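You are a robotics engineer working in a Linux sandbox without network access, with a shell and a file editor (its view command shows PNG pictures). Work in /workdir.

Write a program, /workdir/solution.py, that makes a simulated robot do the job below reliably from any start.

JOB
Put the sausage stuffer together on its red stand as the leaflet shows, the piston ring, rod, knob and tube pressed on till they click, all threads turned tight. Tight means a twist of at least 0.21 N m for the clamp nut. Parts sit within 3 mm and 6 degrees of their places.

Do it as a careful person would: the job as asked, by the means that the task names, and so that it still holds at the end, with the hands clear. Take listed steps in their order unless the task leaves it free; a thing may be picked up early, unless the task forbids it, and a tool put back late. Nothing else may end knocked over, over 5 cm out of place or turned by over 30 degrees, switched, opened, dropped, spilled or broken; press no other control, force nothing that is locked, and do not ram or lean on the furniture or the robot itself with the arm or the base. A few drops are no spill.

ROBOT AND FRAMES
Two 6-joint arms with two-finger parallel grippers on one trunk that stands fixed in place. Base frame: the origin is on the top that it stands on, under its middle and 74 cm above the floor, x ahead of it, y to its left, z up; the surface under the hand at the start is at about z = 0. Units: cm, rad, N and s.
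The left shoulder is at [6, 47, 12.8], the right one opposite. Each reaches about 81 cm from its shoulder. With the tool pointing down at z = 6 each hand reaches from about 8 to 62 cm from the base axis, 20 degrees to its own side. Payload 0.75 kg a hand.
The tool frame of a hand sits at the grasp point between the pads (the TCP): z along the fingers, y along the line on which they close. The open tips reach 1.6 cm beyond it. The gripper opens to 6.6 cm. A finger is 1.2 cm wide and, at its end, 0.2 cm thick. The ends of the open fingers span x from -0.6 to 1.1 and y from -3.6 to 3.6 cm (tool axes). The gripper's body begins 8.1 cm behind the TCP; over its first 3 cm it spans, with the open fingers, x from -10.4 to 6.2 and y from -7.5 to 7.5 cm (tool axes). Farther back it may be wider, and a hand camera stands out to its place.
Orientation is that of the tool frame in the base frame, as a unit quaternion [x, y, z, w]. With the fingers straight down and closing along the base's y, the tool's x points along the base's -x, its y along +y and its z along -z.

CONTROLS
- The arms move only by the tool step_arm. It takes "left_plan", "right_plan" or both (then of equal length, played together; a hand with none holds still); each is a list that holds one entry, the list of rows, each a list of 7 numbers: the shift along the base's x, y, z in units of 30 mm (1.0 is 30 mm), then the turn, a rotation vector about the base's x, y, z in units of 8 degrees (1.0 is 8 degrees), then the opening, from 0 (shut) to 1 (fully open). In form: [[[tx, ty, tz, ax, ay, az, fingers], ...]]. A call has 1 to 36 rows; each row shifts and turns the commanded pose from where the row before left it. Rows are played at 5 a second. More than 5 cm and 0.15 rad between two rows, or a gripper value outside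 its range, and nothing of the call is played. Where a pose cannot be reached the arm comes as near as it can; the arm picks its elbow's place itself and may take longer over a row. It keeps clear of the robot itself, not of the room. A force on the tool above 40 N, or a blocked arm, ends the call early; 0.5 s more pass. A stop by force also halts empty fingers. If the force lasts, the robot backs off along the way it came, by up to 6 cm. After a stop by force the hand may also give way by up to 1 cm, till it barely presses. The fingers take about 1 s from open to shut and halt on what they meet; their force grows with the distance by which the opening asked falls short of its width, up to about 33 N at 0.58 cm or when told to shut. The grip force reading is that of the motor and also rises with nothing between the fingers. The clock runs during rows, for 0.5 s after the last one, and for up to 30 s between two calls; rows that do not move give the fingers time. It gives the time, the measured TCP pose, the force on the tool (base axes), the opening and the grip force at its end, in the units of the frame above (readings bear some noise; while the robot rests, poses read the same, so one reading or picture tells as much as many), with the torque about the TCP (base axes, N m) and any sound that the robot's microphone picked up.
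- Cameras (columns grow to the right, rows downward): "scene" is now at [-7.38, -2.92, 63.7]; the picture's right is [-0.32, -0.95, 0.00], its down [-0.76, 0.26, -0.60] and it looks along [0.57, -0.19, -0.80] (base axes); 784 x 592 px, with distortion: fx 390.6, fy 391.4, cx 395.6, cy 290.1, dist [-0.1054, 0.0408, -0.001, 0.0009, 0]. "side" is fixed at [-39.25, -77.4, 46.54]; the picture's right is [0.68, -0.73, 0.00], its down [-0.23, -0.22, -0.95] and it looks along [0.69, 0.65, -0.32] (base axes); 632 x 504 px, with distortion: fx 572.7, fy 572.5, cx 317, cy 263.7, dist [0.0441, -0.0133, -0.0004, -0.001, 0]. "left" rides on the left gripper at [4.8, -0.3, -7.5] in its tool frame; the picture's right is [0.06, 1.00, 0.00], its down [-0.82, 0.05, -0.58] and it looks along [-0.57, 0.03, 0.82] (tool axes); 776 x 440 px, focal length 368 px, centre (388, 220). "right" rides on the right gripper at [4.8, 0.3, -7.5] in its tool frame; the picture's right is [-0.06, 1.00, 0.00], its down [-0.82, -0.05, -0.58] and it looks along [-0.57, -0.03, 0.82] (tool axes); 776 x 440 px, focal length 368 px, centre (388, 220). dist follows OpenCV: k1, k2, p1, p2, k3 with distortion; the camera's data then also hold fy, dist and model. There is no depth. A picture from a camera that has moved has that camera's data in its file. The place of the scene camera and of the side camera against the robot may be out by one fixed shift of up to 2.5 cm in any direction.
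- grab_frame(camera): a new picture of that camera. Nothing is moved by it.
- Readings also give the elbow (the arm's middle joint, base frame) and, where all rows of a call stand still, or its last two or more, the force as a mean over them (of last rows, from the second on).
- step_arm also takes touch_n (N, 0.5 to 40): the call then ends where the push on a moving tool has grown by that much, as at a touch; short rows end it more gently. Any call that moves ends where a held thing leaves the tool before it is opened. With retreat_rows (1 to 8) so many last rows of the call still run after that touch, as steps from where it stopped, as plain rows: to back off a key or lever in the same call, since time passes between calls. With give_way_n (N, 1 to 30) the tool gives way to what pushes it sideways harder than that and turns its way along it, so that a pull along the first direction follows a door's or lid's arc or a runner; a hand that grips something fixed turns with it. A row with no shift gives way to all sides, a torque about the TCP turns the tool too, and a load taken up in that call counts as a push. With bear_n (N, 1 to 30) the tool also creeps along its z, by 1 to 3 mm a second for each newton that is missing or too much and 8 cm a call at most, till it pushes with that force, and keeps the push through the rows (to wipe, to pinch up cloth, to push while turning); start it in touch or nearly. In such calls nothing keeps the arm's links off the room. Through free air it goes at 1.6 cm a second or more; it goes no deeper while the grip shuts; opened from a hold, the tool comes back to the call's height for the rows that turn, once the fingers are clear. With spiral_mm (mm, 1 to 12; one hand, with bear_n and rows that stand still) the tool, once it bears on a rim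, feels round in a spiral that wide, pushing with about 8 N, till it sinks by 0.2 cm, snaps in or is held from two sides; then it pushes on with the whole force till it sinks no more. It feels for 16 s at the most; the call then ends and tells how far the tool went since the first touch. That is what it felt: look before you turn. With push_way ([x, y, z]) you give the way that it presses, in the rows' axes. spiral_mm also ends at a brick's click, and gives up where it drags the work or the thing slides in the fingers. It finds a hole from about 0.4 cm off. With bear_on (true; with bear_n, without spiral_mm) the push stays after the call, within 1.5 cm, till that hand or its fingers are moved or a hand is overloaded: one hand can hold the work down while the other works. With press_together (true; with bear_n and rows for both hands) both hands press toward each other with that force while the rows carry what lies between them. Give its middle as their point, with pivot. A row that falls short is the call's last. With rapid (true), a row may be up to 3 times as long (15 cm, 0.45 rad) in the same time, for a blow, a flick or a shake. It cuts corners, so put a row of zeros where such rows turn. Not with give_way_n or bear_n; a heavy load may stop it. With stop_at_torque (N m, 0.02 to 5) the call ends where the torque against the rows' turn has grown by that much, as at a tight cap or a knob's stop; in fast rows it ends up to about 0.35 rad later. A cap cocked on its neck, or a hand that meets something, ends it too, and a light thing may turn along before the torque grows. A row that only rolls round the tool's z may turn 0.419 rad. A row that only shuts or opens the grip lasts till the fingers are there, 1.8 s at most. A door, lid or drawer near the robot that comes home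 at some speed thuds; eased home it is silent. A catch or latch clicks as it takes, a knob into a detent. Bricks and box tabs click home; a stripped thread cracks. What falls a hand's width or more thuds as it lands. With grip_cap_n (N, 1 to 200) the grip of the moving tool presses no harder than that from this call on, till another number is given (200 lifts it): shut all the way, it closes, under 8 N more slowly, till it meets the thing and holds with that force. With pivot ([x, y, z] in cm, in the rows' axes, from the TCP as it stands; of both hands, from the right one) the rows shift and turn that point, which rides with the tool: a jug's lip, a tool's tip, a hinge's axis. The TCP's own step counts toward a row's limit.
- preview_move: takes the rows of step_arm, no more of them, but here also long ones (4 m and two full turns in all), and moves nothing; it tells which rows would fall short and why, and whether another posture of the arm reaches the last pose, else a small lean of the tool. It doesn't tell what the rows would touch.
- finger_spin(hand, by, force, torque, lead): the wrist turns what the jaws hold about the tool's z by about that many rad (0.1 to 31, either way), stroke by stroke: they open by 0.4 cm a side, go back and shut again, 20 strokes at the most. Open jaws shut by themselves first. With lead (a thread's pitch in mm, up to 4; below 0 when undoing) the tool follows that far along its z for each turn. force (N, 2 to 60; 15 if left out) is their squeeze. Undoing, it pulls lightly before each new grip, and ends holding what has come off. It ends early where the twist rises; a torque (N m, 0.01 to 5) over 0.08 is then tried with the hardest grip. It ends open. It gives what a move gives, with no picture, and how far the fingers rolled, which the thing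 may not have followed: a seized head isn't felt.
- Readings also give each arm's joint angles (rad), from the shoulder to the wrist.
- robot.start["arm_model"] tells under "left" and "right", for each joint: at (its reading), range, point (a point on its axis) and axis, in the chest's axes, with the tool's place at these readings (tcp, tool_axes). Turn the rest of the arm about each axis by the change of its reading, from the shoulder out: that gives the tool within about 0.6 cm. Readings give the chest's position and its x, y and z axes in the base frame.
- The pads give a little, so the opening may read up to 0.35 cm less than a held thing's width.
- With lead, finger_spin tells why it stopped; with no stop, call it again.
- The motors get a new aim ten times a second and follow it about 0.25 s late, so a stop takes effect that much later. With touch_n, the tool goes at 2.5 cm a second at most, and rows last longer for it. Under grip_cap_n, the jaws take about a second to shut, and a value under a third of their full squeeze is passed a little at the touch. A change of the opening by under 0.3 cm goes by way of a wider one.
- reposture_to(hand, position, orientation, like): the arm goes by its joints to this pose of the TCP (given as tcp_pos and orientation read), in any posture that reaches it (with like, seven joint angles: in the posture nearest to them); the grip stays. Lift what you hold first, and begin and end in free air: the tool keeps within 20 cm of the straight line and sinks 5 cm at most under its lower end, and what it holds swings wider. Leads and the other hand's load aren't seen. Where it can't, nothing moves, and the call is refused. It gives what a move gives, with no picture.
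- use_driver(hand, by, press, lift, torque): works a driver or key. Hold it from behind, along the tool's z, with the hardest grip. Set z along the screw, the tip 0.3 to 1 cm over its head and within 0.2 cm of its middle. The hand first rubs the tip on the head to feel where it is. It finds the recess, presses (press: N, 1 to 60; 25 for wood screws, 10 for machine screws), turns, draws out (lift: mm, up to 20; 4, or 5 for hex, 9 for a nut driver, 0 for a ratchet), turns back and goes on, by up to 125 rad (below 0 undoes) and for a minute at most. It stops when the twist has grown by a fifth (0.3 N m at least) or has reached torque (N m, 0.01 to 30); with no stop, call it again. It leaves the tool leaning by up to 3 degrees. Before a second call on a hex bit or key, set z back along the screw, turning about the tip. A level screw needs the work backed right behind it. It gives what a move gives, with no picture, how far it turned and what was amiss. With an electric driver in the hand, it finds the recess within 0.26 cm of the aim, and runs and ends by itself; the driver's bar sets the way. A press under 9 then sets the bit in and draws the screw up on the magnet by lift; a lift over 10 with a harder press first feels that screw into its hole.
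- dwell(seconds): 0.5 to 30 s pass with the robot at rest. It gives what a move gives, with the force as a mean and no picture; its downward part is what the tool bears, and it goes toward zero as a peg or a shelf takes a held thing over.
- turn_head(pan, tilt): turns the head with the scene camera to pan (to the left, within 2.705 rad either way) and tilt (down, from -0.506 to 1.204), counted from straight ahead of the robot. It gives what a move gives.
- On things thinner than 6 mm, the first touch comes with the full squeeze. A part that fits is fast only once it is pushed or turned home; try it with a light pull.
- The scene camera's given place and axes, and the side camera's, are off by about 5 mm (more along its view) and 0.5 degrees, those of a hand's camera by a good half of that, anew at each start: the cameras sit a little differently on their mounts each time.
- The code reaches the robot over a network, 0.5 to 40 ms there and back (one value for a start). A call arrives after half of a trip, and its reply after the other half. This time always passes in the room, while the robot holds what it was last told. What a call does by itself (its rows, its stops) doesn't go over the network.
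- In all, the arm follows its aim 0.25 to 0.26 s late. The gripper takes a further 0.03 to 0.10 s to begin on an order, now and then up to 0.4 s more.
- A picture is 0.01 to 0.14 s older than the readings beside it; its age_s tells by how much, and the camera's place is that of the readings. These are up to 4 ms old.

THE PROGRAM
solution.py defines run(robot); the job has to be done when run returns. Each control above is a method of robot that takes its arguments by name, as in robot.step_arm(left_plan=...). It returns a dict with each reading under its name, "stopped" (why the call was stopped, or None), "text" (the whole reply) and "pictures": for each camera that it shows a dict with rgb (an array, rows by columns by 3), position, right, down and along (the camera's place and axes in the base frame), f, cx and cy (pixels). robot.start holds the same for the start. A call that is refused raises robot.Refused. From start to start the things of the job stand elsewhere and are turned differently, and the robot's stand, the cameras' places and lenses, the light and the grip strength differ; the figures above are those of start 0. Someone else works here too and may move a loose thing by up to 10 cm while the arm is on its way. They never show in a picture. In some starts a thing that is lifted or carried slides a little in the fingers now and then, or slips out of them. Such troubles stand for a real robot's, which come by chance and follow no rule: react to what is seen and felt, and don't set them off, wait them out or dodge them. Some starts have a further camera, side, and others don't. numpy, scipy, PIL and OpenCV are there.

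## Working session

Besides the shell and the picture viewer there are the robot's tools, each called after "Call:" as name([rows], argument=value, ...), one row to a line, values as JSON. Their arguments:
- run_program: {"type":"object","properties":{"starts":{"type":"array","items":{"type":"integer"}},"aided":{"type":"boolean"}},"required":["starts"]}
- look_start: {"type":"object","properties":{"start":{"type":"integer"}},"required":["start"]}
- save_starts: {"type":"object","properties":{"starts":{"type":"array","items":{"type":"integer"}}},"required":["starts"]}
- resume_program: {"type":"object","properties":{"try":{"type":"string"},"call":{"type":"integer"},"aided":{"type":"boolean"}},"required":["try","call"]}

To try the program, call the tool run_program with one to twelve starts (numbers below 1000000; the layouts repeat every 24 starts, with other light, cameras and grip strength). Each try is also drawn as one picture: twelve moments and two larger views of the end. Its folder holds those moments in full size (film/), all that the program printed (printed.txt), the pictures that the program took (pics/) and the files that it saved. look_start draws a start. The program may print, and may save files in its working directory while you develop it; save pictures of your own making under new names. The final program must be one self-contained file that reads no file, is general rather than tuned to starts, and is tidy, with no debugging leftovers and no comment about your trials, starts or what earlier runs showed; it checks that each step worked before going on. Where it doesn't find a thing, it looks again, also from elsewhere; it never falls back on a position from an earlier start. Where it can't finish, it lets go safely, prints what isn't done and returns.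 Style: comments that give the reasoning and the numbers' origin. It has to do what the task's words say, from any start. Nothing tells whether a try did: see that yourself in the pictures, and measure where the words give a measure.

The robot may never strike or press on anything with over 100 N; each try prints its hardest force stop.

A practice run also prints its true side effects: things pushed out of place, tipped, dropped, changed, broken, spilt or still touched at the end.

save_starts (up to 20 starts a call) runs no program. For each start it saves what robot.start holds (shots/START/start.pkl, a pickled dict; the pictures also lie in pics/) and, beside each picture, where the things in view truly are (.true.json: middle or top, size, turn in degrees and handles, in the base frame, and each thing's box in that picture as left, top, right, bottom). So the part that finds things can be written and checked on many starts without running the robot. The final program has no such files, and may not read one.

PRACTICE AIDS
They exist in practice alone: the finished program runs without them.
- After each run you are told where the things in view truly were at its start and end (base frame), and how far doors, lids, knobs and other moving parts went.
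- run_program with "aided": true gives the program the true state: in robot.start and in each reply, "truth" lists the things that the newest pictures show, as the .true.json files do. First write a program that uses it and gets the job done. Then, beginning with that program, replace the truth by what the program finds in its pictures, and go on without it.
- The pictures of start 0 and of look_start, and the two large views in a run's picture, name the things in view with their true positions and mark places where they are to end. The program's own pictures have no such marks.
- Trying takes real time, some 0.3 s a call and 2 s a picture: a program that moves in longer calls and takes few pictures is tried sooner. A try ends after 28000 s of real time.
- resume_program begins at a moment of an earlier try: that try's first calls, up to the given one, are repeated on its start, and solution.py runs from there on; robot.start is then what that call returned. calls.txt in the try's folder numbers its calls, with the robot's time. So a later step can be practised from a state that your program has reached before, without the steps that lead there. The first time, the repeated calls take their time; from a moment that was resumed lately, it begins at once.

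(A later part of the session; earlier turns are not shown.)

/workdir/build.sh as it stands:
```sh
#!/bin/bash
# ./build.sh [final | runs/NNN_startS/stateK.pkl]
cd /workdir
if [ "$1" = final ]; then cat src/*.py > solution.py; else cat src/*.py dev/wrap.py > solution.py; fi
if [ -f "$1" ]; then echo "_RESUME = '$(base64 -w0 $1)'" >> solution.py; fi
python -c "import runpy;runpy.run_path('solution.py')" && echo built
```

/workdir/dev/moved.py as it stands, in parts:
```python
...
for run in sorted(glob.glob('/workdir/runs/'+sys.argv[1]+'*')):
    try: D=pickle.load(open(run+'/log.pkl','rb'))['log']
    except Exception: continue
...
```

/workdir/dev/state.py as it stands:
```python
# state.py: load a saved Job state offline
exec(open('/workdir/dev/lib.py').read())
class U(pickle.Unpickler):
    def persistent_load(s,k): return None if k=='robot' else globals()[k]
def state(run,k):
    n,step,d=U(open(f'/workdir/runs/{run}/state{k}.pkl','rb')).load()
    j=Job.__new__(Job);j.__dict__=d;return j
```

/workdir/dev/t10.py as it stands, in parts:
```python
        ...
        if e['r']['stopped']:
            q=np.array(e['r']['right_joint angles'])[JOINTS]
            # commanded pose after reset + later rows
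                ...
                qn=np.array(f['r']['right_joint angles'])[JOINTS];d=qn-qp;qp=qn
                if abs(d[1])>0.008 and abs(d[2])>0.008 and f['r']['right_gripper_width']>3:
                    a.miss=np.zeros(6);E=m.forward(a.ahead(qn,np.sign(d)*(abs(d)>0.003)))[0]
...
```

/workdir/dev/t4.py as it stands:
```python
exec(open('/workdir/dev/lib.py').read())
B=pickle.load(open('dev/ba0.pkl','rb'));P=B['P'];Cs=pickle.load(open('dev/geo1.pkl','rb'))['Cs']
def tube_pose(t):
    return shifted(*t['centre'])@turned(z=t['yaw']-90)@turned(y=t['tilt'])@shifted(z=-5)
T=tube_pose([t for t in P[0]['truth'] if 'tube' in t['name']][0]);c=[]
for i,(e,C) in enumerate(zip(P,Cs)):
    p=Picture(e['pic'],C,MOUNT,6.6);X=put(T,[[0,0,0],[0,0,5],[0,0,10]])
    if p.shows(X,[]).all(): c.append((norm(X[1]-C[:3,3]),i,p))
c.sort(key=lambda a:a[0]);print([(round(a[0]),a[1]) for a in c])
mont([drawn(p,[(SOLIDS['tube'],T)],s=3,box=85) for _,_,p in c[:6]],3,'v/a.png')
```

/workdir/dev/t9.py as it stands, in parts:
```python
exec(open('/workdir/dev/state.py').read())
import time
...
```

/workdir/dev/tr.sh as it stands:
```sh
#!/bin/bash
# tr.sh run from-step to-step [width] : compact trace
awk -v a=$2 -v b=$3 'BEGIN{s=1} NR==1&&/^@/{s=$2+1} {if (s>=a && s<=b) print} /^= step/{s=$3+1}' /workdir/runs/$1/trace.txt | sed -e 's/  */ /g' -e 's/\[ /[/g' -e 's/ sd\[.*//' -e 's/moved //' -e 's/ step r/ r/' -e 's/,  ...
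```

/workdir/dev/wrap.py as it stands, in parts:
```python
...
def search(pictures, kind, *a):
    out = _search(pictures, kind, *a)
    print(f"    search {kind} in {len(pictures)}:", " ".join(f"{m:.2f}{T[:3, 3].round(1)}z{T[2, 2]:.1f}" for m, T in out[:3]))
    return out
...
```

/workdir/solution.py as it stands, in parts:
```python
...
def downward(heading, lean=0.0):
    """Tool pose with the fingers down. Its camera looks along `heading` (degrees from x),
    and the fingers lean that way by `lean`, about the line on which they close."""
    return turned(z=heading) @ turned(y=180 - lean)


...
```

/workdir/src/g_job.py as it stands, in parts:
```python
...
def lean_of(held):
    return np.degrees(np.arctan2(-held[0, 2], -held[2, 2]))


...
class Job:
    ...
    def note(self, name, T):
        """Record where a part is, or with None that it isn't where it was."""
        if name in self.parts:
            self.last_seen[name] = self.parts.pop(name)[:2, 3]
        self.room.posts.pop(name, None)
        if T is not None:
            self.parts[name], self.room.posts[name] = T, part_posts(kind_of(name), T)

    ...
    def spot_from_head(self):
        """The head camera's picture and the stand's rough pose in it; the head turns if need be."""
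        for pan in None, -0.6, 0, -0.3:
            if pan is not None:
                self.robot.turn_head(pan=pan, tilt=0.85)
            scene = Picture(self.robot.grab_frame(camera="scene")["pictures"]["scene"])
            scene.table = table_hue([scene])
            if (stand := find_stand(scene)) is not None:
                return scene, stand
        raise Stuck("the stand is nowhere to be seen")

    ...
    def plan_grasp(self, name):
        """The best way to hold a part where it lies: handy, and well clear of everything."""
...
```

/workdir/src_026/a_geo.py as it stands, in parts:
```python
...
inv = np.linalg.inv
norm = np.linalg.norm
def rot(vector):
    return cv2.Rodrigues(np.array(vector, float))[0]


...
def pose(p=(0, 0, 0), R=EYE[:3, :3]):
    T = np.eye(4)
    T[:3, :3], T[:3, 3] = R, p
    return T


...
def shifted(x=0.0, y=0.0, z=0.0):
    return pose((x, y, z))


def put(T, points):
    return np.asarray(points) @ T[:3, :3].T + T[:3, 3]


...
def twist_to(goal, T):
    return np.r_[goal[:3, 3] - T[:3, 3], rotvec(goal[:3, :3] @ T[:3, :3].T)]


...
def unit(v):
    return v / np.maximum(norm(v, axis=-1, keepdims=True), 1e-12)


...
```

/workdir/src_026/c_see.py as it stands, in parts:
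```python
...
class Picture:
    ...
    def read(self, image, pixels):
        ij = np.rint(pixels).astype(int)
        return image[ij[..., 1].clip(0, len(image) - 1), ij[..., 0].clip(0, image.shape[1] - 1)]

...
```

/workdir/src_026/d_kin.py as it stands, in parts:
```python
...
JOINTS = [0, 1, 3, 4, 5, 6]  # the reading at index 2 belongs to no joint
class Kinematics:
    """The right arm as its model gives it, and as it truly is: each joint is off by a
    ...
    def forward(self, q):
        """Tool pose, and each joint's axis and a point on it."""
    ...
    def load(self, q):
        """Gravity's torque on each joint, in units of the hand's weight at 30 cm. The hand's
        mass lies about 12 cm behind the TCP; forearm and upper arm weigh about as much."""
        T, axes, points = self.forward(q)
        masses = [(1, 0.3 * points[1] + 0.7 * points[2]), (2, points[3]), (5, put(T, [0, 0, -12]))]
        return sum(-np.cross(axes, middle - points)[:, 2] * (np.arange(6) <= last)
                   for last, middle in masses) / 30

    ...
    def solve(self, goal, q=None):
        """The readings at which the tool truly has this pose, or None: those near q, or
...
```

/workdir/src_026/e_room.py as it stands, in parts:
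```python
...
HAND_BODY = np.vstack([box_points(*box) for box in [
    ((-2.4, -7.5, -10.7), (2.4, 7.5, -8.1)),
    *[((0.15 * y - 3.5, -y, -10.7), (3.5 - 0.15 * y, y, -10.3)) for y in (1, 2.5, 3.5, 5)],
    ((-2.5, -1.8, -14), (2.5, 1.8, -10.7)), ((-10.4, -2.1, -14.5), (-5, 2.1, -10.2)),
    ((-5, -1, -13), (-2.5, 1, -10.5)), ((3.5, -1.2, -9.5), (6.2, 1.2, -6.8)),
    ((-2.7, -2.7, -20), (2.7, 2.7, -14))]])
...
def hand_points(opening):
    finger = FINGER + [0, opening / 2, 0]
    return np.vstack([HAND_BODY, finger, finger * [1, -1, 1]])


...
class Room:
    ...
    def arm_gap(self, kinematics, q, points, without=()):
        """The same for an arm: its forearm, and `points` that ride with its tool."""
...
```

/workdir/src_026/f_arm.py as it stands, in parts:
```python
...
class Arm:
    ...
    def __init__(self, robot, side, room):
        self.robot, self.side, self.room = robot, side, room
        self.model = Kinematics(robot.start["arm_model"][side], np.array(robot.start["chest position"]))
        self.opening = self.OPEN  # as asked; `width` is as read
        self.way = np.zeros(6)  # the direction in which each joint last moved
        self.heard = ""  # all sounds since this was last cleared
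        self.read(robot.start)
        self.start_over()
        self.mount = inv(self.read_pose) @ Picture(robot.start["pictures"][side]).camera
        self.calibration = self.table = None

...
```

```bash
cd /workdir && cat /tmp/t4.py; grep -h -E "askew seal|search seal" runs/027_start1{33,35,37,39}/trace.txt | grep -v "in 15" | cut -c1-150 | awk 'NR<=8 || (NR>38&&NR<46) || (NR>74&&NR<82) || (NR>110&&NR<118)'; grep -h -E "askew bush|search bush|confirm bush|mount bush" runs/027_start141/trace.txt | cut -c1-150 | head -12;  grep -h -E "askew yoke|search yoke|check yoke|mount yoke|DROP yoke|HUNT yoke" runs/027_start141/trace.txt | cut -c1-150 | head -12
```

```text
exec(open('/workdir/dev/hunts.py').read())
want=None
def places_of(r):
    x,y=r['seen'];c=r['stand']
    places=np.vstack([grid(x+span(16,.8),y+span(16,.8),[.7,1.5,2.5,3.5]),put(c,grid(span(5,.8),span(8,.8),{'seal':4.6,'piston':5.1,'ring':6,'yoke':17.6,'bush':17.6,'nut':18.8,'knob':20.7,'tube':3}[r['kind']]+np.arange(0,5,.8)))])
    return places[places[:,0]<r['foot']]
for i,r in enumerate(hunts()):
    if i%2!=int(sys.argv[1]): continue
    if want and r['id'] not in want: continue
    if not r['true'] or len(r['views'])<2: continue
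    P=pics(r);t0=time.time()
    out=sorted(search_askew(P,r['kind'],places_of(r),r['others']),key=lambda f:-f[0])
    s=f"{r['id']} {r['name']} d{min(norm(t[0][:2]-r['seen']) for t in r['true']):.0f} z{r['true'][0][0][2]} t{r['true'][0][1]} {time.time()-t0:.0f}s "
    for m,T in out[:3]:
        e=error(r,T);s+=f"| {m:.2f} "+("OK" if e[0]<1 and e[1]<10 else f"e{e[0]:.0f} {e[1]:.0f}°")
    print(s,flush=True)
    search seal in 3: 0.30[ 43.1 -16.5   0. ]z1.0 0.11[ 42.7 -16.7   1.7]z1.0
    fit search_askew seal share 0.36 moved mm[ 3.72 12.2   2.87] deg[-5.61  1.38  0.02] at[ 7.25 -0.47  1.03] axis[1.28 5.62]
    fit search_askew seal share 0.52 moved mm[ 0.05  5.56 14.83] deg[ 5.75 -9.63  0.04] at[ 6.89 -1.14  2.23] axis[-9.47 -5.88]
    fit search_askew seal share 0.43 moved mm[-1.11  9.72 -6.82] deg[-1.37  6.77 -0.  ] at[ 6.77 -0.73  0.06] axis[6.73 1.48]
    fit search_askew seal share 0.38 moved mm[-1.04 11.05  2.71] deg[ 2.67 -3.5  -0.03] at[ 6.7  -0.17 -0.17] axis[-3.45 -2.73]
    fit search_askew seal share 0.40 moved mm[ 1.61  4.53 15.1 ] deg[ -8.06 -12.12  -0.01] at[ 6.97 -0.82  1.07] axis[-12.12   7.77]
    fit search_askew seal share 0.86 moved mm[ 1.55 15.53  5.31] deg[-0.66  7.49 -0.  ] at[6.95 0.28 0.09] axis[7.46 0.78]
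    fit search_askew seal share 0.38 moved mm[-7.8   8.45 -6.38] deg[-3.09 -2.57  0.  ] at[ 6.35 -0.69  3.54] axis[-2.61  3.04]
    search seal in 14: 0.30[ 43.  -16.5   0. ]z1.0 0.13[ 42.9 -17.    1.7]z1.0 0.05[ 43.9 -55.9   1.8]z1.0
    fit search_askew seal share 0.31 moved mm[-0.68 -6.6  -1.65] deg[ 3.32 -1.17 -0.01] at[7.6  1.07 0.04] axis[-1.12 -3.34]
    fit search_askew seal share 0.39 moved mm[-10.23  -5.8    4.2 ] deg[4.94 2.47 0.02] at[6.64 1.13 0.62] axis[ 2.55 -4.89]
    fit search_askew seal share 0.27 moved mm[-9.21  5.35 -6.17] deg[-0.09 12.43 -0.03] at[7.31 0.64 2.32] axis[12.33  0.29]
    fit search_askew seal share 0.82 moved mm[ -9.44  -2.9  -15.25] deg[ 9.46  4.74 -0.08] at[ 7.3  -0.19  1.41] axis[ 4.86 -9.33]
    fit search_askew seal share 0.30 moved mm[-3.05 -0.57 -2.9 ] deg[2.73 0.41 0.01] at[7.47 1.33 1.32] axis[ 0.46 -2.72]
    fit search_askew seal share 0.34 moved mm[-7.57 -5.75 -0.38] deg[ 4.77  0.35 -0.02] at[7.02 0.81 1.57] axis[ 0.43 -4.75]
    fit search_askew seal share 0.38 moved mm[-10.56   1.04  -5.52] deg[-9.67 -8.26 -0.03] at[ 8.06  0.22 -0.85] axis[-8.35  9.46]
    fit search_askew seal share 0.27 moved mm[-13.43   6.78  -4.51] deg[-4.11  2.92  0.01] at[ 7.76  0.79 -0.75] axis[2.85 4.15]
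    fit search_askew seal share 0.57 moved mm[-14.11   0.11  -6.98] deg[-2.54 19.85 -0.05] at[ 7.71  0.12 -1.  ] axis[19.41  2.8 ]
    fit search_askew seal share 0.43 moved mm[-10.25   5.22  -2.66] deg[ -2.23 -10.47   0.05] at[7.38 0.05 0.79] axis[-10.45   2.04]
    fit search_askew seal share 0.43 moved mm[-12.69   0.81   2.54] deg[-4.68  4.97  0.  ] at[ 7.14 -0.4   1.31] axis[4.88 4.75]
    fit search_askew seal share 0.32 moved mm[ -7.89  -1.89 -11.49] deg[-2.06  3.06 -0.03] at[ 7.63 -0.66 -0.09] axis[3.02 2.11]
    fit search_askew seal share 0.31 moved mm[-9.9   1.5  -2.49] deg[-0.35  4.89 -0.03] at[5.14 1.79 5.01] axis[4.88 0.43]
    askew seal in 3: 
    search seal in 20: 0.28[ 43.  -16.4   0. ]z1.0 0.12[ 42.8 -17.    1.7]z1.0 0.05[ 43.8 -55.9   1.7]z1.0
    askew seal in 3: 
    search seal in 23: 0.27[ 43.  -16.5   0. ]z1.0 0.12[ 42.9 -17.    1.8]z1.0 0.05[ 43.8 -55.9   1.7]z1.0
    fit search_askew seal share 0.39 moved mm[0.58 7.43 7.76] deg[ -7.02 -17.83  -0.12] at[ 6.68 -0.78  0.72] axis[-17.6    6.62]
    fit search_askew seal share 0.51 moved mm[ 7.98 -0.72 19.78] deg[-6.6 -9.   0. ] at[ 7.44 -1.59  1.92] axis[-9.05  6.41]
    fit search_askew seal share 0.39 moved mm[-4.78 12.41  0.97] deg[-5.33  6.4   0.05] at[ 6.91 -0.26  0.69] axis[6.29 5.42]
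    search bush in 15: 0.59[ 40.9 -17.6   0. ]z1.0 0.25[37.1 23.2 -0. ]z1.0 0.22[21.7 25.3 -0. ]z1.0
    fit confirm bush share 0.14 moved mm[12.16 -0.24  0.88] deg[0.02 0.01 0.  ] at[11.79 -1.7   0.1 ] axis[ 0.   -0.02]
    fit confirm bush share 0.16 moved mm[ 8.7   6.84 -1.02] deg[-6.6   1.68  0.02] at[11.43 -1.   -0.1 ] axis[1.54 6.61]
mount bush: the bush has been moved
    search bush in 3: 0.29[40.  22.6  1.5]z-0.0 0.28[31.4 22.5  0.8]z0.5 0.26[30.5 22.8  2. ]z-1.0
    askew bush in 3: 
    search bush in 6: 0.30[19.8 22.4  0.8]z0.5 0.26[30.7 22.4  1.5]z0.0 0.25[37.1 22.4  0.8]z0.5
    askew bush in 3: 
    search bush in 9: 0.30[19.8 22.4  0.8]z0.5 0.26[30.7 22.4  1.5]z0.0 0.25[37.1 22.4  0.8]z0.5
    askew bush in 3: 
    search bush in 12: 0.30[19.8 22.4  0.8]z0.5 0.26[30.7 22.4  1.5]z0.0 0.25[37.1 22.4  0.8]z0.5
    askew bush in 3: 
    search yoke in 15: 0.61[13.5 -8.8  0. ]z1.0 0.27[11.7 -7.9  0. ]z1.0 0.24[15.5 -9.8  0. ]z1.0
DROP yoke u 1.12 at [ 0.03  0.02 23.85]
mount yoke: let fall on purpose
    search yoke in 3: 0.18[ 28.4 -21.2  -0. ]z1.0 0.17[ 32.1 -21.3  -0. ]z1.0 0.16[40.1  1.3  0. ]z1.0
    fit search_askew yoke share 0.34 moved mm[-1.02 -0.75 -2.18] deg[-0.37  2.95  0.48] at[-0.95 -3.82 -2.9 ] axis[2.94 0.44]
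    fit search_askew yoke share 0.33 moved mm[-14.4   -1.92  -0.13] deg[ 1.34 -1.17  0.7 ] at[-2.29 -3.96 -2.7 ] axis[-1.14 -1.37]
    fit search_askew yoke share 0.19 moved mm[-10.45  -1.07  -0.84] deg[1.93 0.34 6.36] at[-1.89 -3.87 -2.77] axis[ 0.48 -1.9 ]
    fit search_askew yoke share 0.23 moved mm[ 2.15 -8.5   0.78] deg[-3.92 -3.17  5.58] at[ 0.51 -2.74 18.33] axis[-3.42  3.69]
    fit search_askew yoke share 0.14 moved mm[ -8.35 -12.17  -1.2 ] deg[ 3.26  3.97 -1.83] at[-0.54 -3.12 18.13] axis[ 3.97 -3.24]
    fit search_askew yoke share 0.32 moved mm[ 5.28 -1.67  6.09] deg[-0.08  5.06 -1.34] at[ 0.81 -2.05 18.86] axis[5.05 0.12]
    fit search_askew yoke share 0.24 moved mm[ 6.27 -5.14  1.67] deg[-5.56 -1.94  4.13] at[ 0.55 -2.71 18.35] axis[-2.24  5.43]
    fit search_askew yoke share 0.15 moved mm[-2.11 -0.39 -0.69] deg[ 2.9   7.74 -6.78] at[-0.29 -2.25 18.11] axis[ 7.59 -3.2 ]
```

```bash
cd /workdir && dev/tr.sh 027_start136 8 8 200 | grep -v "fit loose" | grep -v sight_stand | grep -v "fit search_askew" | sed -n 12,52p; echo; dev/tr.sh 027_start141 5 5 200 | head -12
```

```text
 fit firm yoke share 0.98 mm[-0.13 -0.19 -0.38] deg[0.74 0.1 -0.04] at[-14.76 -8.15 2.55] axis[-0.02 0.13]
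 #323 t480.4 r18 p[31.47 -22.33 25.83] F[-7.5 -5.5 -8.2] Mz-0.04 q6 -0.73 w3.94 g33.2 
 #324 t483.2 r8 p[31.54 -22.32 25.83] F[0.3 1.5 1.1] Mz-0.07 q6 -0.731 w5.83 g0.1 heard: thud
DROP yoke u 0.87 at [-4.25 -1.72 23.84]
mount yoke: let fall on purpose
> hunt [yoke]
 #325 t486.0 r9 p[23.78 -28.81 25.68] F[8.6 6.0 5.6] Mz0.08 q6 0.021 w6.6 g0.0 
 #326 pic truth [(yoke [-16.4 -16.62 0.6] 180 173.0)]
 #327 t489.4 r13 p[35.89 -34.53 31.94] F[-9.1 -2.5 -8.8] Mz-0.03 q6 -1.58 w6.6 g0.1 
 #328 pic truth [(yoke [-16.4 -16.62 0.6] 180 173.0)]
 #329 t494.7 r22 p[22.96 -17.76 25.7] F[1.8 2.2 6.0] Mz0.03 q6 1.506 w6.6 g0.0 
 #330 pic truth [(yoke [-16.4 -16.62 0.6] 180 173.0)]
 search yoke in 3: 0.71[20. -37.9 0. ]z1.0 0.28[17.1 -37.5 -0. ]z1.0 0.21[38.4 -27.2 -0. ]z1.0
HUNT yoke 3 views truth ([-17.3 -15.8 0.6] 180) found [-16.8 -16.3 0.6] 0
> pick [yoke 2.5]
 #331 t498.6 r12 p[19.6 -37.32 5.39] F[-0.7 -0.1 5.7] Mz-0.03 q6 0.738 w5.59 g0.1 
 #332 pic truth [(yoke [-16.4 -16.62 0.6] 180 173.0)]
 fit confirm yoke share 0.99 mm[-0.48 0.66 1.38] deg[-0.03 0.28 -0.03] at[-16.49 -16.6 0.14] axis[0.29 0.07]
 #333 t499.7 r2 p[19.57 -37.24 4.39] F[-2.0 1.2 6.2] Mz0.03 q6 0.731 w5.59 g0.2 right hand out of reach approached as far as the arm can: row 2 (row 2: the arm would meet the robots body; short by 1.0
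 #334 t500.9 r4 p[19.63 -37.42 4.4] F[-0.6 0.4 6.7] Mz0.1 q6 0.723 w5.59 g0.0 right hand out of reach approached as far as the arm can: row 3 (row 3: the arm would meet the robots body; short by 0.3 c
 #335 t502.2 r4 p[19.58 -37.39 4.45] F[0.7 0.4 5.9] Mz0.03 q6 0.723 w5.59 g0.1 
 #336 t503.6 r4 p[19.56 -37.37 4.42] F[-0.2 1.4 5.9] Mz-0.01 q6 0.731 w5.59 g0.1 
 #337 t504.9 r4 p[19.53 -37.42 4.42] F[0.9 0.4 5.8] Mz0.04 q6 0.735 w5.59 g0.1 
mount yoke: something is in the hands way
> hunt [yoke]
 #338 t508.1 r12 p[10.99 -42.35 27.63] F[1.0 3.5 -5.6] Mz-0.06 q6 0.042 w6.6 g0.0 
 #339 pic truth [(yoke [-16.4 -16.62 0.6] 180 173.0)]
 #340 t511.6 r13 p[21.22 -44.12 21.3] F[-0.9 1.4 5.2] Mz0.0 q6 -1.686 w6.6 g0.0 
 #341 pic truth [(yoke [-16.4 -16.62 0.6] 180 173.0)]
 #342 t516.8 r22 p[13.8 -32.73 21.03] F[0.4 -0.5 4.1] Mz0.03 q6 1.679 w6.6 g0.1 
 #343 pic truth [(yoke [-16.4 -16.62 0.6] 180 173.0)]
 search yoke in 3: 0.70[20. -37.9 0. ]z1.0 0.27[22.6 -38.3 0. ]z1.0 0.26[18.1 -37.5 0. ]z1.0
HUNT yoke 3 views truth ([-17.3 -15.8 0.6] 180) found [-16.8 -16.2 0.6] 0
> pick [yoke 2.5]
 #344 t524.7 r32 p[19.03 -37.37 6.45] F[-0.8 -0.4 5.3] Mz0.01 q6 -2.409 w5.59 g0.0 
 #345 pic truth [(yoke [-16.4 -16.62 0.6] 180 173.0)]
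 fit confirm yoke share 0.99 mm[0.32 -0.34 1.97] deg[-0.16 -0.44 -0.11] at[-16.35 -16.65 0.21] axis[-0.5 0.11]
 #346 t525.9 r3 p[18.93 -37.5 5.77] F[0.7 -0.8 6.7] Mz0.0 q6 -2.403 w5.59 g0.0 right hand out of reach approached as far as the arm can: row 2 (row 2: the arm would meet the robots body; short by 0.5 
 #347 t527.2 r4 p[18.97 -37.28 5.69] F[-0.9 0.3 6.5] Mz0.03 q6 -2.379 w5.59 g0.0 
 #348 t528.6 r4 p[19.01 -37.3 5.62] F[-0.2 1.1 5.1] Mz0.01 q6 -2.368 w5.59 g0.0 
 #349 t529.9 r4 p[19.0 -37.31 5.61] F[-1.1 0.3 5.5] Mz0.06 q6 -2.37 w5.59 g0.1 

> pick [ring 2.5]
 #98 t234.8 r20 p[30.77 -38.72 6.31] F[-0.1 1.1 5.1] Mz-0.01 q6 0.07 w6.61 g0.0 
 #99 pic truth [(ring [-0.1 -23.22 2.1] 0 89.0)]
 fit confirm ring share 0.78 mm[2.26 0.49 1.73] deg[-0.08 -0.18 0. ] at[0.16 -23.16 1.91] axis[-0.17 0.07]
 #100 t235.9 r2 p[31.51 -38.56 4.82] F[-1.0 1.2 14.5] Mz-0.04 q6 0.075 w6.61 g0.0 
 #101 t237.2 r4 p[31.64 -38.62 4.78] F[2.9 -0.2 17.1] Mz-0.02 q6 0.084 w6.61 g0.1 
 #102 t238.5 r4 p[31.64 -38.54 4.76] F[1.9 -0.5 19.0] Mz-0.03 q6 0.084 w6.61 g0.1 
 #103 t239.8 r4 p[31.6 -38.57 4.78] F[3.1 0.2 20.8] Mz-0.06 q6 0.079 w6.61 g0.0 
 #104 t241.2 r4 p[31.57 -38.58 4.8] F[1.2 -0.9 22.4] Mz-0.05 q6 0.084 w6.61 g0.1 
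 #105 t242.5 r4 p[31.6 -38.61 4.81] F[2.6 -1.3 23.5] Mz0.0 q6 0.073 w6.61 g0.0 
mount ring: something is in the hands way
> hunt [ring]
```

```bash
cd /workdir && cat src/d_kin.py; cat > /tmp/s2.py <<'E'
import glob,re
for f in sorted(glob.glob('runs/0[12]*_start*/trace.txt')):
    L=[l for l in open(f) if "out of reach, approached" in l or "would meet" in l]
    if L:
        print(f[5:17],len(L))
        seen=set()
        for l in L:
            m=re.search(r'p\[([^\]]*)\].*\(row \d+: ([^;]*);',l)
            if m:
                p=tuple(round(float(x)/3) for x in m.group(1).split(','))
                if p not in seen: seen.add(p);print('    ',l.split()[0],m.group(1),m.group(2))
E
python /tmp/s2.py | head -80
```

```text
# ---------------------------------------------------------------- the arm's model

JOINTS = [0, 1, 3, 4, 5, 6]  # the reading at index 2 belongs to no joint


class Kinematics:
    """The right arm as its model gives it, and as it truly is: each joint is off by a
    constant and sags with the weight that it carries."""

    def __init__(self, model, chest):
        self.rest = np.array(model["at"])[JOINTS]
        self.points = np.array(model["point"])[JOINTS] + chest
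        self.axes = unit(np.array(model["axis"])[JOINTS])
        self.limits = np.array(model["range"])[JOINTS]
        u, _, v = np.linalg.svd(np.array(model["tool_axes"]).T)
        self.tool = pose(np.array(model["tcp"]) + chest, u @ v)
        self.offset, self.sag = np.zeros(6), np.zeros(6)

    def forward(self, q):
        """Tool pose, and each joint's axis and a point on it."""
        R, t, axes, points = EYE[:3, :3], np.zeros(3), [], []
        for axis, point, angle in zip(self.axes, self.points, q - self.rest):
            axes.append(R @ axis)
            points.append(R @ point + t)
            R = R @ rot(axis * angle)
            t = points[-1] - R @ point
        return pose(t, R) @ self.tool, np.array(axes), np.array(points)

    def jacobian(self, q):
        T, axes, points = self.forward(q)
        return T, np.c_[np.cross(axes, T[:3, 3] - points), axes].T

    def load(self, q):
        """Gravity's torque on each joint, in units of the hand's weight at 30 cm. The hand's
        mass lies about 12 cm behind the TCP; forearm and upper arm weigh about as much."""
        T, axes, points = self.forward(q)
        masses = [(1, 0.3 * points[1] + 0.7 * points[2]), (2, points[3]), (5, put(T, [0, 0, -12]))]
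        return sum(-np.cross(axes, middle - points)[:, 2] * (np.arange(6) <= last)
                   for last, middle in masses) / 30

    def bent(self, q):
        return q + self.offset + self.sag * self.load(q)

    def true(self, q):
        return self.forward(self.bent(q))[0]

    def allows(self, q):
        """Keep off the joints' ends, and off the stretched elbow and wrist, where the arm is soft."""
        inside = (q > self.limits[:, 0] + 0.04) & (q < self.limits[:, 1] - 0.04)
        return inside.all() and q[2] > 0.4 and q[4] > 0.15

    def solve(self, goal, q=None):
        """The readings at which the tool truly has this pose, or None: those near q, or
        else those with the elbow up and the wrist within half a turn of its middle."""
        fresh = q is None
        if fresh:
            way = goal[:2, 3] - 20 * goal[:2, 2] - self.points[0, :2]  # to the wrist
            waist = np.arctan2(way[1], way[0])
            q = np.array([waist, 0, 1.5, 0, 1.4, waist - np.arctan2(-goal[0, 1], goal[1, 1])])
        for _ in range(20):
            if fresh:
                q[5] = (q[5] + np.pi) % (2 * np.pi) - np.pi
            T, J = self.jacobian(self.bent(q))
            error = twist_to(goal, T)
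            if np.abs(error).max() < 2e-4:
                return q if self.allows(q) else None
            step = np.linalg.lstsq(J, error, rcond=1e-5)[0]
            q = q + step * min(1, 0.5 / np.abs(step).max())
        return None


024_start105 1
     #39 9.83, -33.79, 4.42 the arm would meet the robot's body
027_start136 9
     #333 19.57, -37.24, 4.39 the arm would meet the robot's body
     #346 18.93, -37.5, 5.77 the arm would meet the robot's body
     #393 19.28, -37.71, 5.06 the arm would meet the robot's body
027_start138 47
     #279 18.34, -46.53, 9.54 the arm would meet the robot's body
     #289 9.77, -45.15, 31.87 joint 5 at its end (1 is at the shoulder)
     #299 9.64, -31.24, 32.03 joint 6 at its end (1 is at the shoulder)
     #303 3.99, -20.04, 51.45 joint 5 at its end (1 is at the shoulder)
     #309 3.72, -19.42, 51.81 joint 5 at its end (1 is at the shoulder)
     #316 5.27, -20.23, 51.25 joint 5 at its end (1 is at the shoulder)
     #323 -1.94, -23.15, 46.95 joint 6 at its end (1 is at the shoulder)
     #325 -5.33, -18.34, 54.37 joint 5 at its end (1 is at the shoulder)
     #330 -12.61, -12.53, 49.94 joint 6 at its end (1 is at the shoulder)
     #332 -16.24, -7.76, 53.48 the arm is stretched
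     #337 -31.17, -11.87, 44.44 joint 6 at its end (1 is at the shoulder)
     #340 -44.75, -2.96, 49.74 the arm is stretched
     #343 -35.71, 4.89, 41.0 joint 6 at its end (1 is at the shoulder)
     #345 -35.62, 4.65, 43.71 joint 6 at its end (1 is at the shoulder)
     #346 -35.51, 10.17, 42.37 the arm is stretched
     #349 -40.1, 9.87, 36.0 the arm is stretched
     #350 -39.18, 11.3, 33.09 joint 6 at its end (1 is at the shoulder)
     #352 -39.12, 11.23, 35.76 the arm is stretched
     #360 -40.88, 10.65, 34.19 the arm is stretched
     #364 -31.97, 5.44, 28.89 the arm can't take that pose from this posture
     #372 -44.9, 11.1, 34.25 the arm is stretched
```

```bash
cd /workdir && cat > /tmp/s3.py <<'E'
exec(open('/workdir/dev/state.py').read())
for run,ns in ('024_start105',[39]),('027_start136',[333,334,346,393]),('027_start138',[277,278,279,280,281,282,283,284,285,286,287,288,289,290]):
    D=pickle.load(open('/workdir/runs/'+run+'/log.pkl','rb'));L={e['n']:e for e in D['log']}
    st=L[0]['r'];K=Kinematics(st['arm_model']['right'],np.array(st['chest position']))
    if run.endswith('105'): print(K.limits.T, K.points)
    for n in ns:
        r=L[n]['r']
        if 'right_joint angles' not in r or L[n]['name']=='grab_frame': continue
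        q=np.array(r['right_joint angles'])[JOINTS];T,ax,pts=K.forward(q)
        H=put(T,HAND_BODY);d=np.hypot(H[:,0]-6,H[:,1]+47);i=d.argmin()
        F=put(T,hand_points(r['right_gripper_width'])[len(HAND_BODY):]);df=np.hypot(F[:,0]-6,F[:,1]+47)
        print(run,n,q,'tcp',T[:3,3],'z',T[:3,2],'body',d[i].round(1),'at z',H[i,2].round(1),'fing',df.min().round(1),'wrist',pts[4],pts[3],[l[:150] for l in r['text'].split('\n') if 'reach' in l])
E
python /tmp/s3.py
```

```text
[[-3.05 -1.82  0.03 -3.05 -1.83 -3.05]
 [ 3.05  1.22  3.11  3.05  2.2   3.05]] [[  5.96 -47.02   7.99]
 [  5.96 -47.02  12.79]
 [  6.1  -46.92  43.38]
 [ 21.18 -35.96  50.63]
 [ 28.71 -30.48  54.26]
 [ 28.62 -30.51  43.79]]
024_start105 39 [ 1.21 -0.54  2.72  0.06  0.99 -0.35] tcp [  9.77 -33.83   4.43] z [-0.06 -0.01 -1.  ] body 7.6 at z 11.4 fing 10.4 wrist [ 10.96 -33.64  24.37] [  8.1  -41.31  30.11] ["right hand out of reach, approached as far as the arm can: row 2 (row 2: the arm would meet the robot's body; short by 0.5 cm and 0.0 rad)"]
027_start136 333 [ 0.59 -0.42  2.64  0.04  0.94  0.73] tcp [ 19.54 -37.25   4.39] z [-0.03  0.01 -1.  ] body 10.5 at z 12.5 fing 10.9 wrist [ 20.2  -37.53  24.34] [ 13.6  -41.92  30.45] ["right hand out of reach, approached as far as the arm can: row 2 (row 2: the arm would meet the robot's body; short by 1.0 cm and 0.0 rad)"]
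027_start136 334 [ 0.58 -0.42  2.64  0.03  0.93  0.72] tcp [ 19.68 -37.38   4.42] z [-0.03  0.01 -1.  ] body 10.6 at z 12.5 fing 10.9 wrist [ 20.23 -37.61  24.38] [ 13.6  -41.98  30.47] ["right hand out of reach, approached as far as the arm can: row 3 (row 3: the arm would meet the robot's body; short by 0.3 cm and 0.0 rad)"]
027_start136 346 [ 0.59 -0.48  2.63  0.04  1.02 -2.4 ] tcp [ 18.94 -37.48   5.78] z [-0.04  0.01 -1.  ] body 9.5 at z 16.4 fing 10.6 wrist [ 19.77 -37.68  25.73] [ 12.84 -42.36  31.22] ["right hand out of reach, approached as far as the arm can: row 2 (row 2: the arm would meet the robot's body; short by 0.5 cm and 0.0 rad)"]
027_start136 393 [ 0.58 -0.46  2.64  0.03  0.97  0.73] tcp [ 19.3  -37.71   5.06] z [-0.03  0.01 -1.  ] body 10.1 at z 13.2 fing 10.4 wrist [ 19.9  -37.93  25.02] [ 13.06 -42.39  30.8 ] ["right hand out of reach, approached as far as the arm can: row 2 (row 2: the arm would meet the robot's body; short by 1.0 cm and 0.0 rad)"]
027_start138 277 [1.11 0.01 1.25 0.06 1.92 1.52] tcp [ 20.03 -16.    32.06] z [-0.07 -0.01 -1.  ] body 26.8 at z 40.5 fing 28.1 wrist [ 21.38 -15.88  51.99] [ 17.17 -24.42  48.91] []
027_start138 279 [ 0.02 -0.34  2.46  0.01  1.48  2.96] tcp [ 18.35 -46.53   9.52] z [-0.44 -0.   -0.9 ] body 7.3 at z 23.3 fing 11.3 wrist [ 27.12 -46.52  27.46] [ 18.58 -46.73  32.66] ["right hand out of reach, approached as far as the arm can: row 24 (row 24: the arm would meet the robot's body; short by 2.6 cm and 0.017 rad)"]
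027_start138 281 [ 0.04 -0.35  2.46  0.    1.49  2.94] tcp [ 18.13 -46.55   9.55] z [-0.45 -0.01 -0.9 ] body 7.2 at z 23.4 fing 11.0 wrist [ 27.04 -46.27  27.43] [ 18.5  -46.58  32.64] ["right hand out of reach, approached as far as the arm can: row 2 (row 2: the arm would meet the robot's body; short by 1.1 cm and 0.017 rad)"]
027_start138 282 [ 0.04 -0.36  2.46  0.    1.49  2.94] tcp [ 18.17 -46.5    9.84] z [-0.43 -0.02 -0.9 ] body 7.1 at z 23.6 fing 11.0 wrist [ 26.86 -46.13  27.82] [ 18.23 -46.5   32.88] []
027_start138 283 [ 0.04 -0.36  2.46  0.    1.49  2.93] tcp [ 18.17 -46.5    9.77] z [-0.43 -0.02 -0.9 ] body 7.0 at z 23.6 fing 11.0 wrist [ 26.83 -46.13  27.77] [ 18.21 -46.5   32.84] []
027_start138 284 [ 0.05 -0.36  2.46  0.    1.49  2.94] tcp [ 18.24 -46.44   9.81] z [-0.43 -0.02 -0.9 ] body 7.1 at z 23.6 fing 11.1 wrist [ 26.85 -46.03  27.82] [ 18.23 -46.44  32.88] []
027_start138 285 [ 0.05 -0.36  2.46 -0.    1.48  2.93] tcp [ 18.23 -46.45   9.75] z [-0.43 -0.03 -0.9 ] body 7.1 at z 23.5 fing 11.1 wrist [ 26.82 -45.95  27.77] [ 18.21 -46.39  32.84] []
027_start138 286 [ 0.05 -0.36  2.46 -0.    1.49  2.93] tcp [ 18.29 -46.5    9.78] z [-0.43 -0.02 -0.9 ] body 7.2 at z 23.6 fing 11.1 wrist [ 26.96 -46.02  27.77] [ 18.35 -46.44  32.85] []
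027_start138 287 [ 0.26 -0.93  1.96  0.05  2.18  0.28] tcp [  9.46 -45.23  31.1 ] z [-0.07  0.02 -1.  ] body 0.4 at z 40.9 fing 2.2 wrist [ 10.96 -45.68  51.01] [  2.69 -47.91  45.83] []
027_start138 289 [ 0.28 -0.92  1.92  0.04  2.19  0.27] tcp [  9.77 -45.18  31.89] z [-0.06  0.02 -1.  ] body 0.3 at z 41.6 fing 2.4 wrist [ 11.04 -45.57  51.82] [  2.9  -47.91  46.48] ['right hand out of reach, approached as far as the arm can: row 3 (row 3: joint 5 at its end (1 is at the shoulder); short by 3.1 cm and 0.087 rad)']
```

```bash
cd /workdir && cat src/a_geo.py | sed -n 1,95p; cat > dev/exp_prev.py <<'E'

def run(robot):
    import re
    np.set_printoptions(precision=2, suppress=True)
    st = robot.start
    *axis, w = st["right_orientation"]
    T0 = pose(st["right_tcp_pos"], rot(unit(np.array(axis)) * 2 * np.arctan2(norm(axis), w)))
    def row(t): return [*(t[:3] / 3), *(np.degrees(t[3:]) / 8), 1.0]
    first = True
    for th in (0, 35, 75):
      for turn, lean in (0, 0), (90, 0), (170, 0), (170, 25), (0, 25):
        out = []
        for r in (11, 13, 15, 17, 19):
            p = np.array([6 + r * np.cos(np.radians(th)), -47 + r * np.sin(np.radians(th)), 0])
            A = shifted(6 + 28 * np.cos(np.radians(th)), -47 + 28 * np.sin(np.radians(th)), 20) @ downward(th + turn / 2)
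            A2 = shifted(*A[:3, 3]) @ downward(th + turn, lean)
            B = shifted(p[0], p[1], 21.6) @ downward(th + turn, lean)
            rows = [row(twist_to(A, T0)), row(twist_to(A2, A)), row(twist_to(B, A2))] + [row(np.array([0, 0, -1., 0, 0, 0]))] * 20
            t = robot.preview_move(right_plan=[rows])["text"]
            if first: print(t); first = False
            m = re.search(r"row (\d+)[^:]*: ([^;]*)", t)
            out.append(f"r{r}: " + (f"z{21.6 - (int(m.group(1)) - 3):.0f} {m.group(2)[-12:]}" if m else "ok"))
        print(th, turn, lean, " | ".join(out))
E
./build.sh final && cat dev/exp_prev.py >> solution.py
```

```text
"""Put the sausage stuffer together with the right arm, in the leaflet's order.

The arm's readings are degrees off and its joints stick, while the fits are half a
millimetre wide. So the program first calibrates the arm on pictures of the fixed stand,
and then, for each part: finds it, picks it up, measures how it lies in the fingers,
steers the part (not the hand) to its place, and checks that it sits there.

Units are cm, rad, N and s. A pose is a 4 x 4 matrix; a twist is a shift and a rotation
vector, both along the base axes, about the origin of the pose that it is applied to.
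"""
import heapq
import itertools

import cv2
import numpy as np

# ---------------------------------------------------------------- poses

EYE = np.eye(4)
UP = np.array([0.0, 0.0, 1.0])
inv = np.linalg.inv
norm = np.linalg.norm


def rot(vector):
    return cv2.Rodrigues(np.array(vector, float))[0]


def rotvec(R):
    """Rotation vector of R; written out because OpenCV's rounds tiny turns to zero."""
    v = np.array([R[2, 1] - R[1, 2], R[0, 2] - R[2, 0], R[1, 0] - R[0, 1]]) / 2
    sine, cosine = norm(v), (np.trace(R) - 1) / 2
    if cosine < -0.9:
        return cv2.Rodrigues(np.array(R))[0].ravel()
    return v * np.arctan2(sine, cosine) / max(sine, 1e-12)


def pose(p=(0, 0, 0), R=EYE[:3, :3]):
    T = np.eye(4)
    T[:3, :3], T[:3, 3] = R, p
    return T


def turned(x=0.0, y=0.0, z=0.0):
    """A pure rotation, by a rotation vector in degrees."""
    return pose(R=rot(np.radians([x, y, z])))


def shifted(x=0.0, y=0.0, z=0.0):
    return pose((x, y, z))


def put(T, points):
    return np.asarray(points) @ T[:3, :3].T + T[:3, 3]


def nudge(T, twist):
    return pose(T[:3, 3] + twist[:3], rot(twist[3:]) @ T[:3, :3])


def twist_to(goal, T):
    return np.r_[goal[:3, 3] - T[:3, 3], rotvec(goal[:3, :3] @ T[:3, :3].T)]


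def carry(origin, point):
    """Matrix that restates a twist about `origin` as a twist about `point`."""
    A = np.eye(6)
    A[:3, 3:] = np.cross(EYE[:3, :3], point - origin).T
    return A


def in_axes(T):
    """Matrix that restates a twist along T's own axes along the base axes."""
    return np.kron(np.eye(2), T[:3, :3])


def unit(v):
    return v / np.maximum(norm(v, axis=-1, keepdims=True), 1e-12)


def grid(*axes):
    return np.stack(np.meshgrid(*axes, indexing="ij"), -1).reshape(-1, len(axes))


def span(reach, step):
    """Values from -reach to reach, zero among them."""
    n = int(round(reach / step))
    return np.arange(-n, n + 1) * step


# ---------------------------------------------------------------- solids

EDGE_STEP = 0.25  # between samples on an edge: 9 px at the fingers, 3 px from high above


built
```

Call:
run_program(starts=[0], aided=true)

```text
start 0: the program ran to its end; ended at 1 s after 75 calls; force stops 0; side effects: none; picture: runs/028_start0/film.png
truly, at the start (base frame, cm): base seal middle [31.4, -47.0, 2.0], turned 89.0 degrees; stuffer barrel middle [42.1, -4.0, 6.3], turned -154.0 degrees; piston middle [14.8, -3.5, 1.7], turned 92.0 degrees; yoke bar middle [20.2, -33.0, 0.6], turned -20.0 degrees; guide bush middle [20.3, -24.4, 1.0], turned 6.0 degrees; piston ring middle [40.7, -47.3, 2.1], turned 89.0 degrees; push rod middle [48.2, -47.5, 8.3], turned 89.0 degrees; clamp nut middle [30.0, -8.6, 0.8], turned -50.0 degrees; clamp nut middle [36.0, 5.9, 0.8], turned 88.0 degrees; palm knob middle [26.8, -16.4, 1.7], turned 33.0 degrees; stuffing tube middle [43.2, -35.6, 1.2], turned -60.0 degrees; walnut base middle [32.4, 41.7, 5.7], turned -90.0 degrees; candle middle [29.9, 67.0,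 4.4], turned 90.0 degrees; candle middle [36.9, 67.0, 4.4], turned 90.0 degrees; candle cup middle [45.4, 34.2, 1.6], turned 90.0 degrees; candle middle [43.9, 67.0, 4.4], turned 90.0 degrees
truly, at the end (base frame, cm): base seal middle [31.4, -47.0, 2.0], turned 89.0 degrees; stuffer barrel middle [42.1, -4.0, 6.3], turned -154.0 degrees; piston middle [14.8, -3.5, 1.7], turned 92.0 degrees; yoke bar middle [20.2, -33.0, 0.6], turned -20.0 degrees; guide bush middle [20.3, -24.4, 1.0], turned 6.0 degrees; piston ring middle [40.7, -47.3, 2.1], turned 89.0 degrees; push rod middle [48.2, -47.5, 8.3], turned 89.0 degrees; clamp nut middle [30.0, -8.6, 0.8], turned -50.0 degrees; clamp nut middle [36.0, 5.9, 0.8], turned 88.0 degrees; palm knob middle [26.8, -16.4, 1.7], turned 33.0 degrees; stuffing tube middle [43.2, -35.6, 1.2], turned -60.0 degrees; walnut base middle [32.4, 41.7, 5.7], turned -90.0 degrees; candle middle [29.9, 67.0, 4.4], turned 90.0 degrees; candle middle [36.9, 67.0, 4.4], turned 90.0 degrees; candle cup middle [45.4, 34.2, 1.6], turned 90.0 degrees; candle middle [43.9, 67.0, 4.4], turned 90.0 degrees
right hand would fall short: row 15, 16, 17, 18, 19, 20, 21, 22, 23 (row 15: the arm would meet the robot's body; short by 0.5 cm and 0.0 rad; no clear posture reaches the last pose from here)
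0 0 0 r11: z10 robot's body | r13: z4 robot's body | r15: ok | r17: ok | r19: ok
0 90 0 r11: z10 robot's body | r13: z10 robot's body | r15: z9 robot's body | r17: z4 robot's body | r19: ok
0 170 0 r11: z10 robot's body | r13: z6 robot's body | r15: z2 robot's body | r17: ok | r19: ok
0 170 25 r11: z10 robot's body | r13: ok | r15: ok | r17: ok | r19: ok
0 0 25 r11: z10 robot's body | r13: z7 robot's body | r15: z6 robot's body | r17: z4 robot's body | r19: z4 robot's body
35 0 0 r11: z9 robot's body | r13: z4 robot's body | r15: ok | r17: ok | r19: ok
35 90 0 r11: z10 robot's body | r13: z9 robot's body | r15: z9 robot's body | r17: z5 robot's body | r19: ok
35 170 0 r11: z9 robot's body | r13: z6 robot's body | r15: z2 robot's body | r17: ok | r19: ok
35 170 25 r11: z10 robot's body | r13: ok | r15: ok | r17: ok | r19: ok
35 0 25 r11: z10 robot's body | r13: z7 robot's body | r15: z6 robot's body | r17: z4 robot's body | r19: z4 robot's body
75 0 0 r11: z10 robot's body | r13: z4 robot's body | r15: ok | r17: ok | r19: ok
75 90 0 r11: z10 robot's body | r13: z10 robot's body | r15: z7 robot's body | r17: ok | r19: ok
75 170 0 r11: z9 robot's body | r13: z6 robot's body | r15: z2 robot's body | r17: ok | r19: ok
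75 170 25 r11: z10 robot's body | r13: ok | r15: ok | r17: ok | r19: ok
75 0 25 r11: z10 robot's body | r13: z7 robot's body | r15: z6 robot's body | r17: z4 robot's body | r19: z3 robot's body
```

```bash
cd /workdir && cat > /tmp/s4.py <<'E'
exec(open('/workdir/dev/state.py').read())
done=set()
for f in sorted(glob.glob('/workdir/runs/02[3-7]_start*/state2.pkl')):
    run=f.split('/')[-2];k=int(run.split('start')[1])%24
    if k in done: continue
    done.add(k);j=state(run,2);j.clicked=set()
    for n,T in list(j.parts.items()):
        r=norm(T[:2,3]-[6,-47])
        if r<24:
            out=[]
            for posts in ((11,2.5),(6.8,18)),((11,9),(6.8,18)):
                j.room.posts['robot']=[(0,0,5.5,10),(-2,0,4,70)]+[(6,y,a,b) for y in (-47,47) for a,b in posts]
                try:
                    T2,held,grip=j.plan_grasp(n);tool=T2@inv(held);q=j.arm.model.solve(tool)
                    out.append(f"lean {lean_of(held):.0f} turn {np.degrees(q[5]):.0f} gap {j.room.arm_gap(j.arm.model,q,hand_points(grip[2]),(n,'clutter')):.1f}")
                except Stuck as e: out.append(str(e));j.note(n,T)
            print(run,n,round(r,1),out)
E
python /tmp/s4.py;  dev/tr.sh 024_start105 3 3 200 | grep -v "fit " | head -30
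```

```text
> pick [seal]
 #30 t55.6 r10 p[9.17 -33.45 15.45] F[3.4 6.2 5.5] Mz0.02 q6 -0.326 w6.61 g0.0 
 #31 t56.4 r1 p[9.33 -33.57 15.43] F[1.5 7.6 2.8] Mz-0.06 q6 -0.347 w6.61 g0.0 
 settled [-0.48 -0.36 -0.44]
 #32 t59.1 r11 p[9.77 -33.83 6.51] F[0.3 0.9 6.5] Mz0.04 q6 -0.37 w6.61 g0.0 
 #33 pic truth [(seal [-20.7 -17.72 2.0] 0 88.0)]
 #34 t60.3 r2 p[9.83 -34.01 4.64] F[-0.9 1.1 7.4] Mz0.06 q6 -0.37 w6.61 g0.0 
 #35 t61.7 r4 p[10.06 -33.92 4.46] F[1.9 0.2 6.7] Mz0.07 q6 -0.368 w6.61 g0.1 
 #36 t63.0 r4 p[9.92 -33.88 4.49] F[1.8 -0.5 7.2] Mz0.07 q6 -0.361 w6.61 g0.0 
 #37 t64.4 r4 p[9.89 -33.87 4.61] F[1.2 0.1 6.3] Mz0.02 q6 -0.349 w6.61 g0.1 
 #38 t65.7 r4 p[9.78 -33.81 4.51] F[2.2 -0.2 5.7] Mz0.07 q6 -0.346 w6.61 g0.0 
 settled [0.71 0.14 1.53]
 #39 t66.7 r2 p[9.83 -33.79 4.42] F[-1.5 0.5 6.8] Mz0.03 q6 -0.349 w6.61 g0.1 right hand out of reach approached as far as the arm can: row 2 (row 2: the arm would meet the robots body; short by 0.5 c
 #40 t67.7 r2 p[9.73 -34.02 4.91] F[-0.7 1.8 -9.9] Mz-0.03 q6 -0.347 w0.43 g0.1 
 #41 t68.6 r2 p[9.68 -34.21 5.47] F[-0.7 0.4 -8.4] Mz-0.07 q6 -0.342 w6.41 g1.1 
mount seal: the seal could not be gripped
> pick [seal]
> hunt [seal]
 #42 t71.4 r10 p[5.57 -43.34 27.1] F[-1.0 1.8 -8.4] Mz-0.06 q6 0.113 w6.61 g0.0 
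 #43 pic truth [(seal [-20.7 -17.72 2.0] 0 88.0)]
 #44 t74.8 r13 p[15.01 -38.15 20.93] F[-0.7 0.3 5.8] Mz0.01 q6 -1.784 w6.61 g0.2 
 #45 pic truth [(seal [-20.7 -17.72 2.0] 0 88.0)]
 search seal in 2: 0.80[10.8 -33.9 1.7]z1.0 0.58[10.7 -33.8 1.4]z1.0
 #46 t78.8 r14 p[9.68 -33.78 7.19] F[1.1 0.3 6.4] Mz0.01 q6 -0.079 w6.61 g0.1 
 #47 pic truth [(seal [-20.7 -17.72 2.0] 0 88.0)]
 #48 t80.0 r2 p[9.86 -33.87 4.8] F[-0.4 0.5 5.2] Mz0.03 q6 -0.079 w6.61 g0.2 
 #49 t81.3 r4 p[9.86 -33.93 4.48] F[1.4 0.8 7.4] Mz0.03 q6 -0.084 w6.61 g0.1 
 #50 t82.7 r4 p[9.7 -33.96 4.46] F[0.9 1.1 6.8] Mz0.01 q6 -0.082 w6.61 g0.0 
 #51 t84.0 r4 p[9.73 -33.88 4.4] F[2.4 0.2 6.6] Mz0.02 q6 -0.075 w6.61 g0.1 
 #52 t85.4 r4 p[9.6 -33.88 4.4] F[1.2 0.2 7.9] Mz0.02 q6 -0.066 w6.61 g0.0 Traceback (most recent call last):
  File "/tmp/s4.py", line 14, in <module>
    T2,held,grip=j.plan_grasp(n);tool=T2@inv(held);q=j.arm.model.solve(tool)
                 ~~~~~~~~~~~~^^^
  File "/workdir/src/g_job.py", line 248, in plan_grasp
    norm(twist_to(tool, failed) / [2, 2, 2, 0.5, 0.5, 0.5]) < 1 for failed in self.failed_grasps)
                                                                              ^^^^^^^^^^^^^^^^^^
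AttributeError: 'Job' object has no attribute 'failed_grasps'
```

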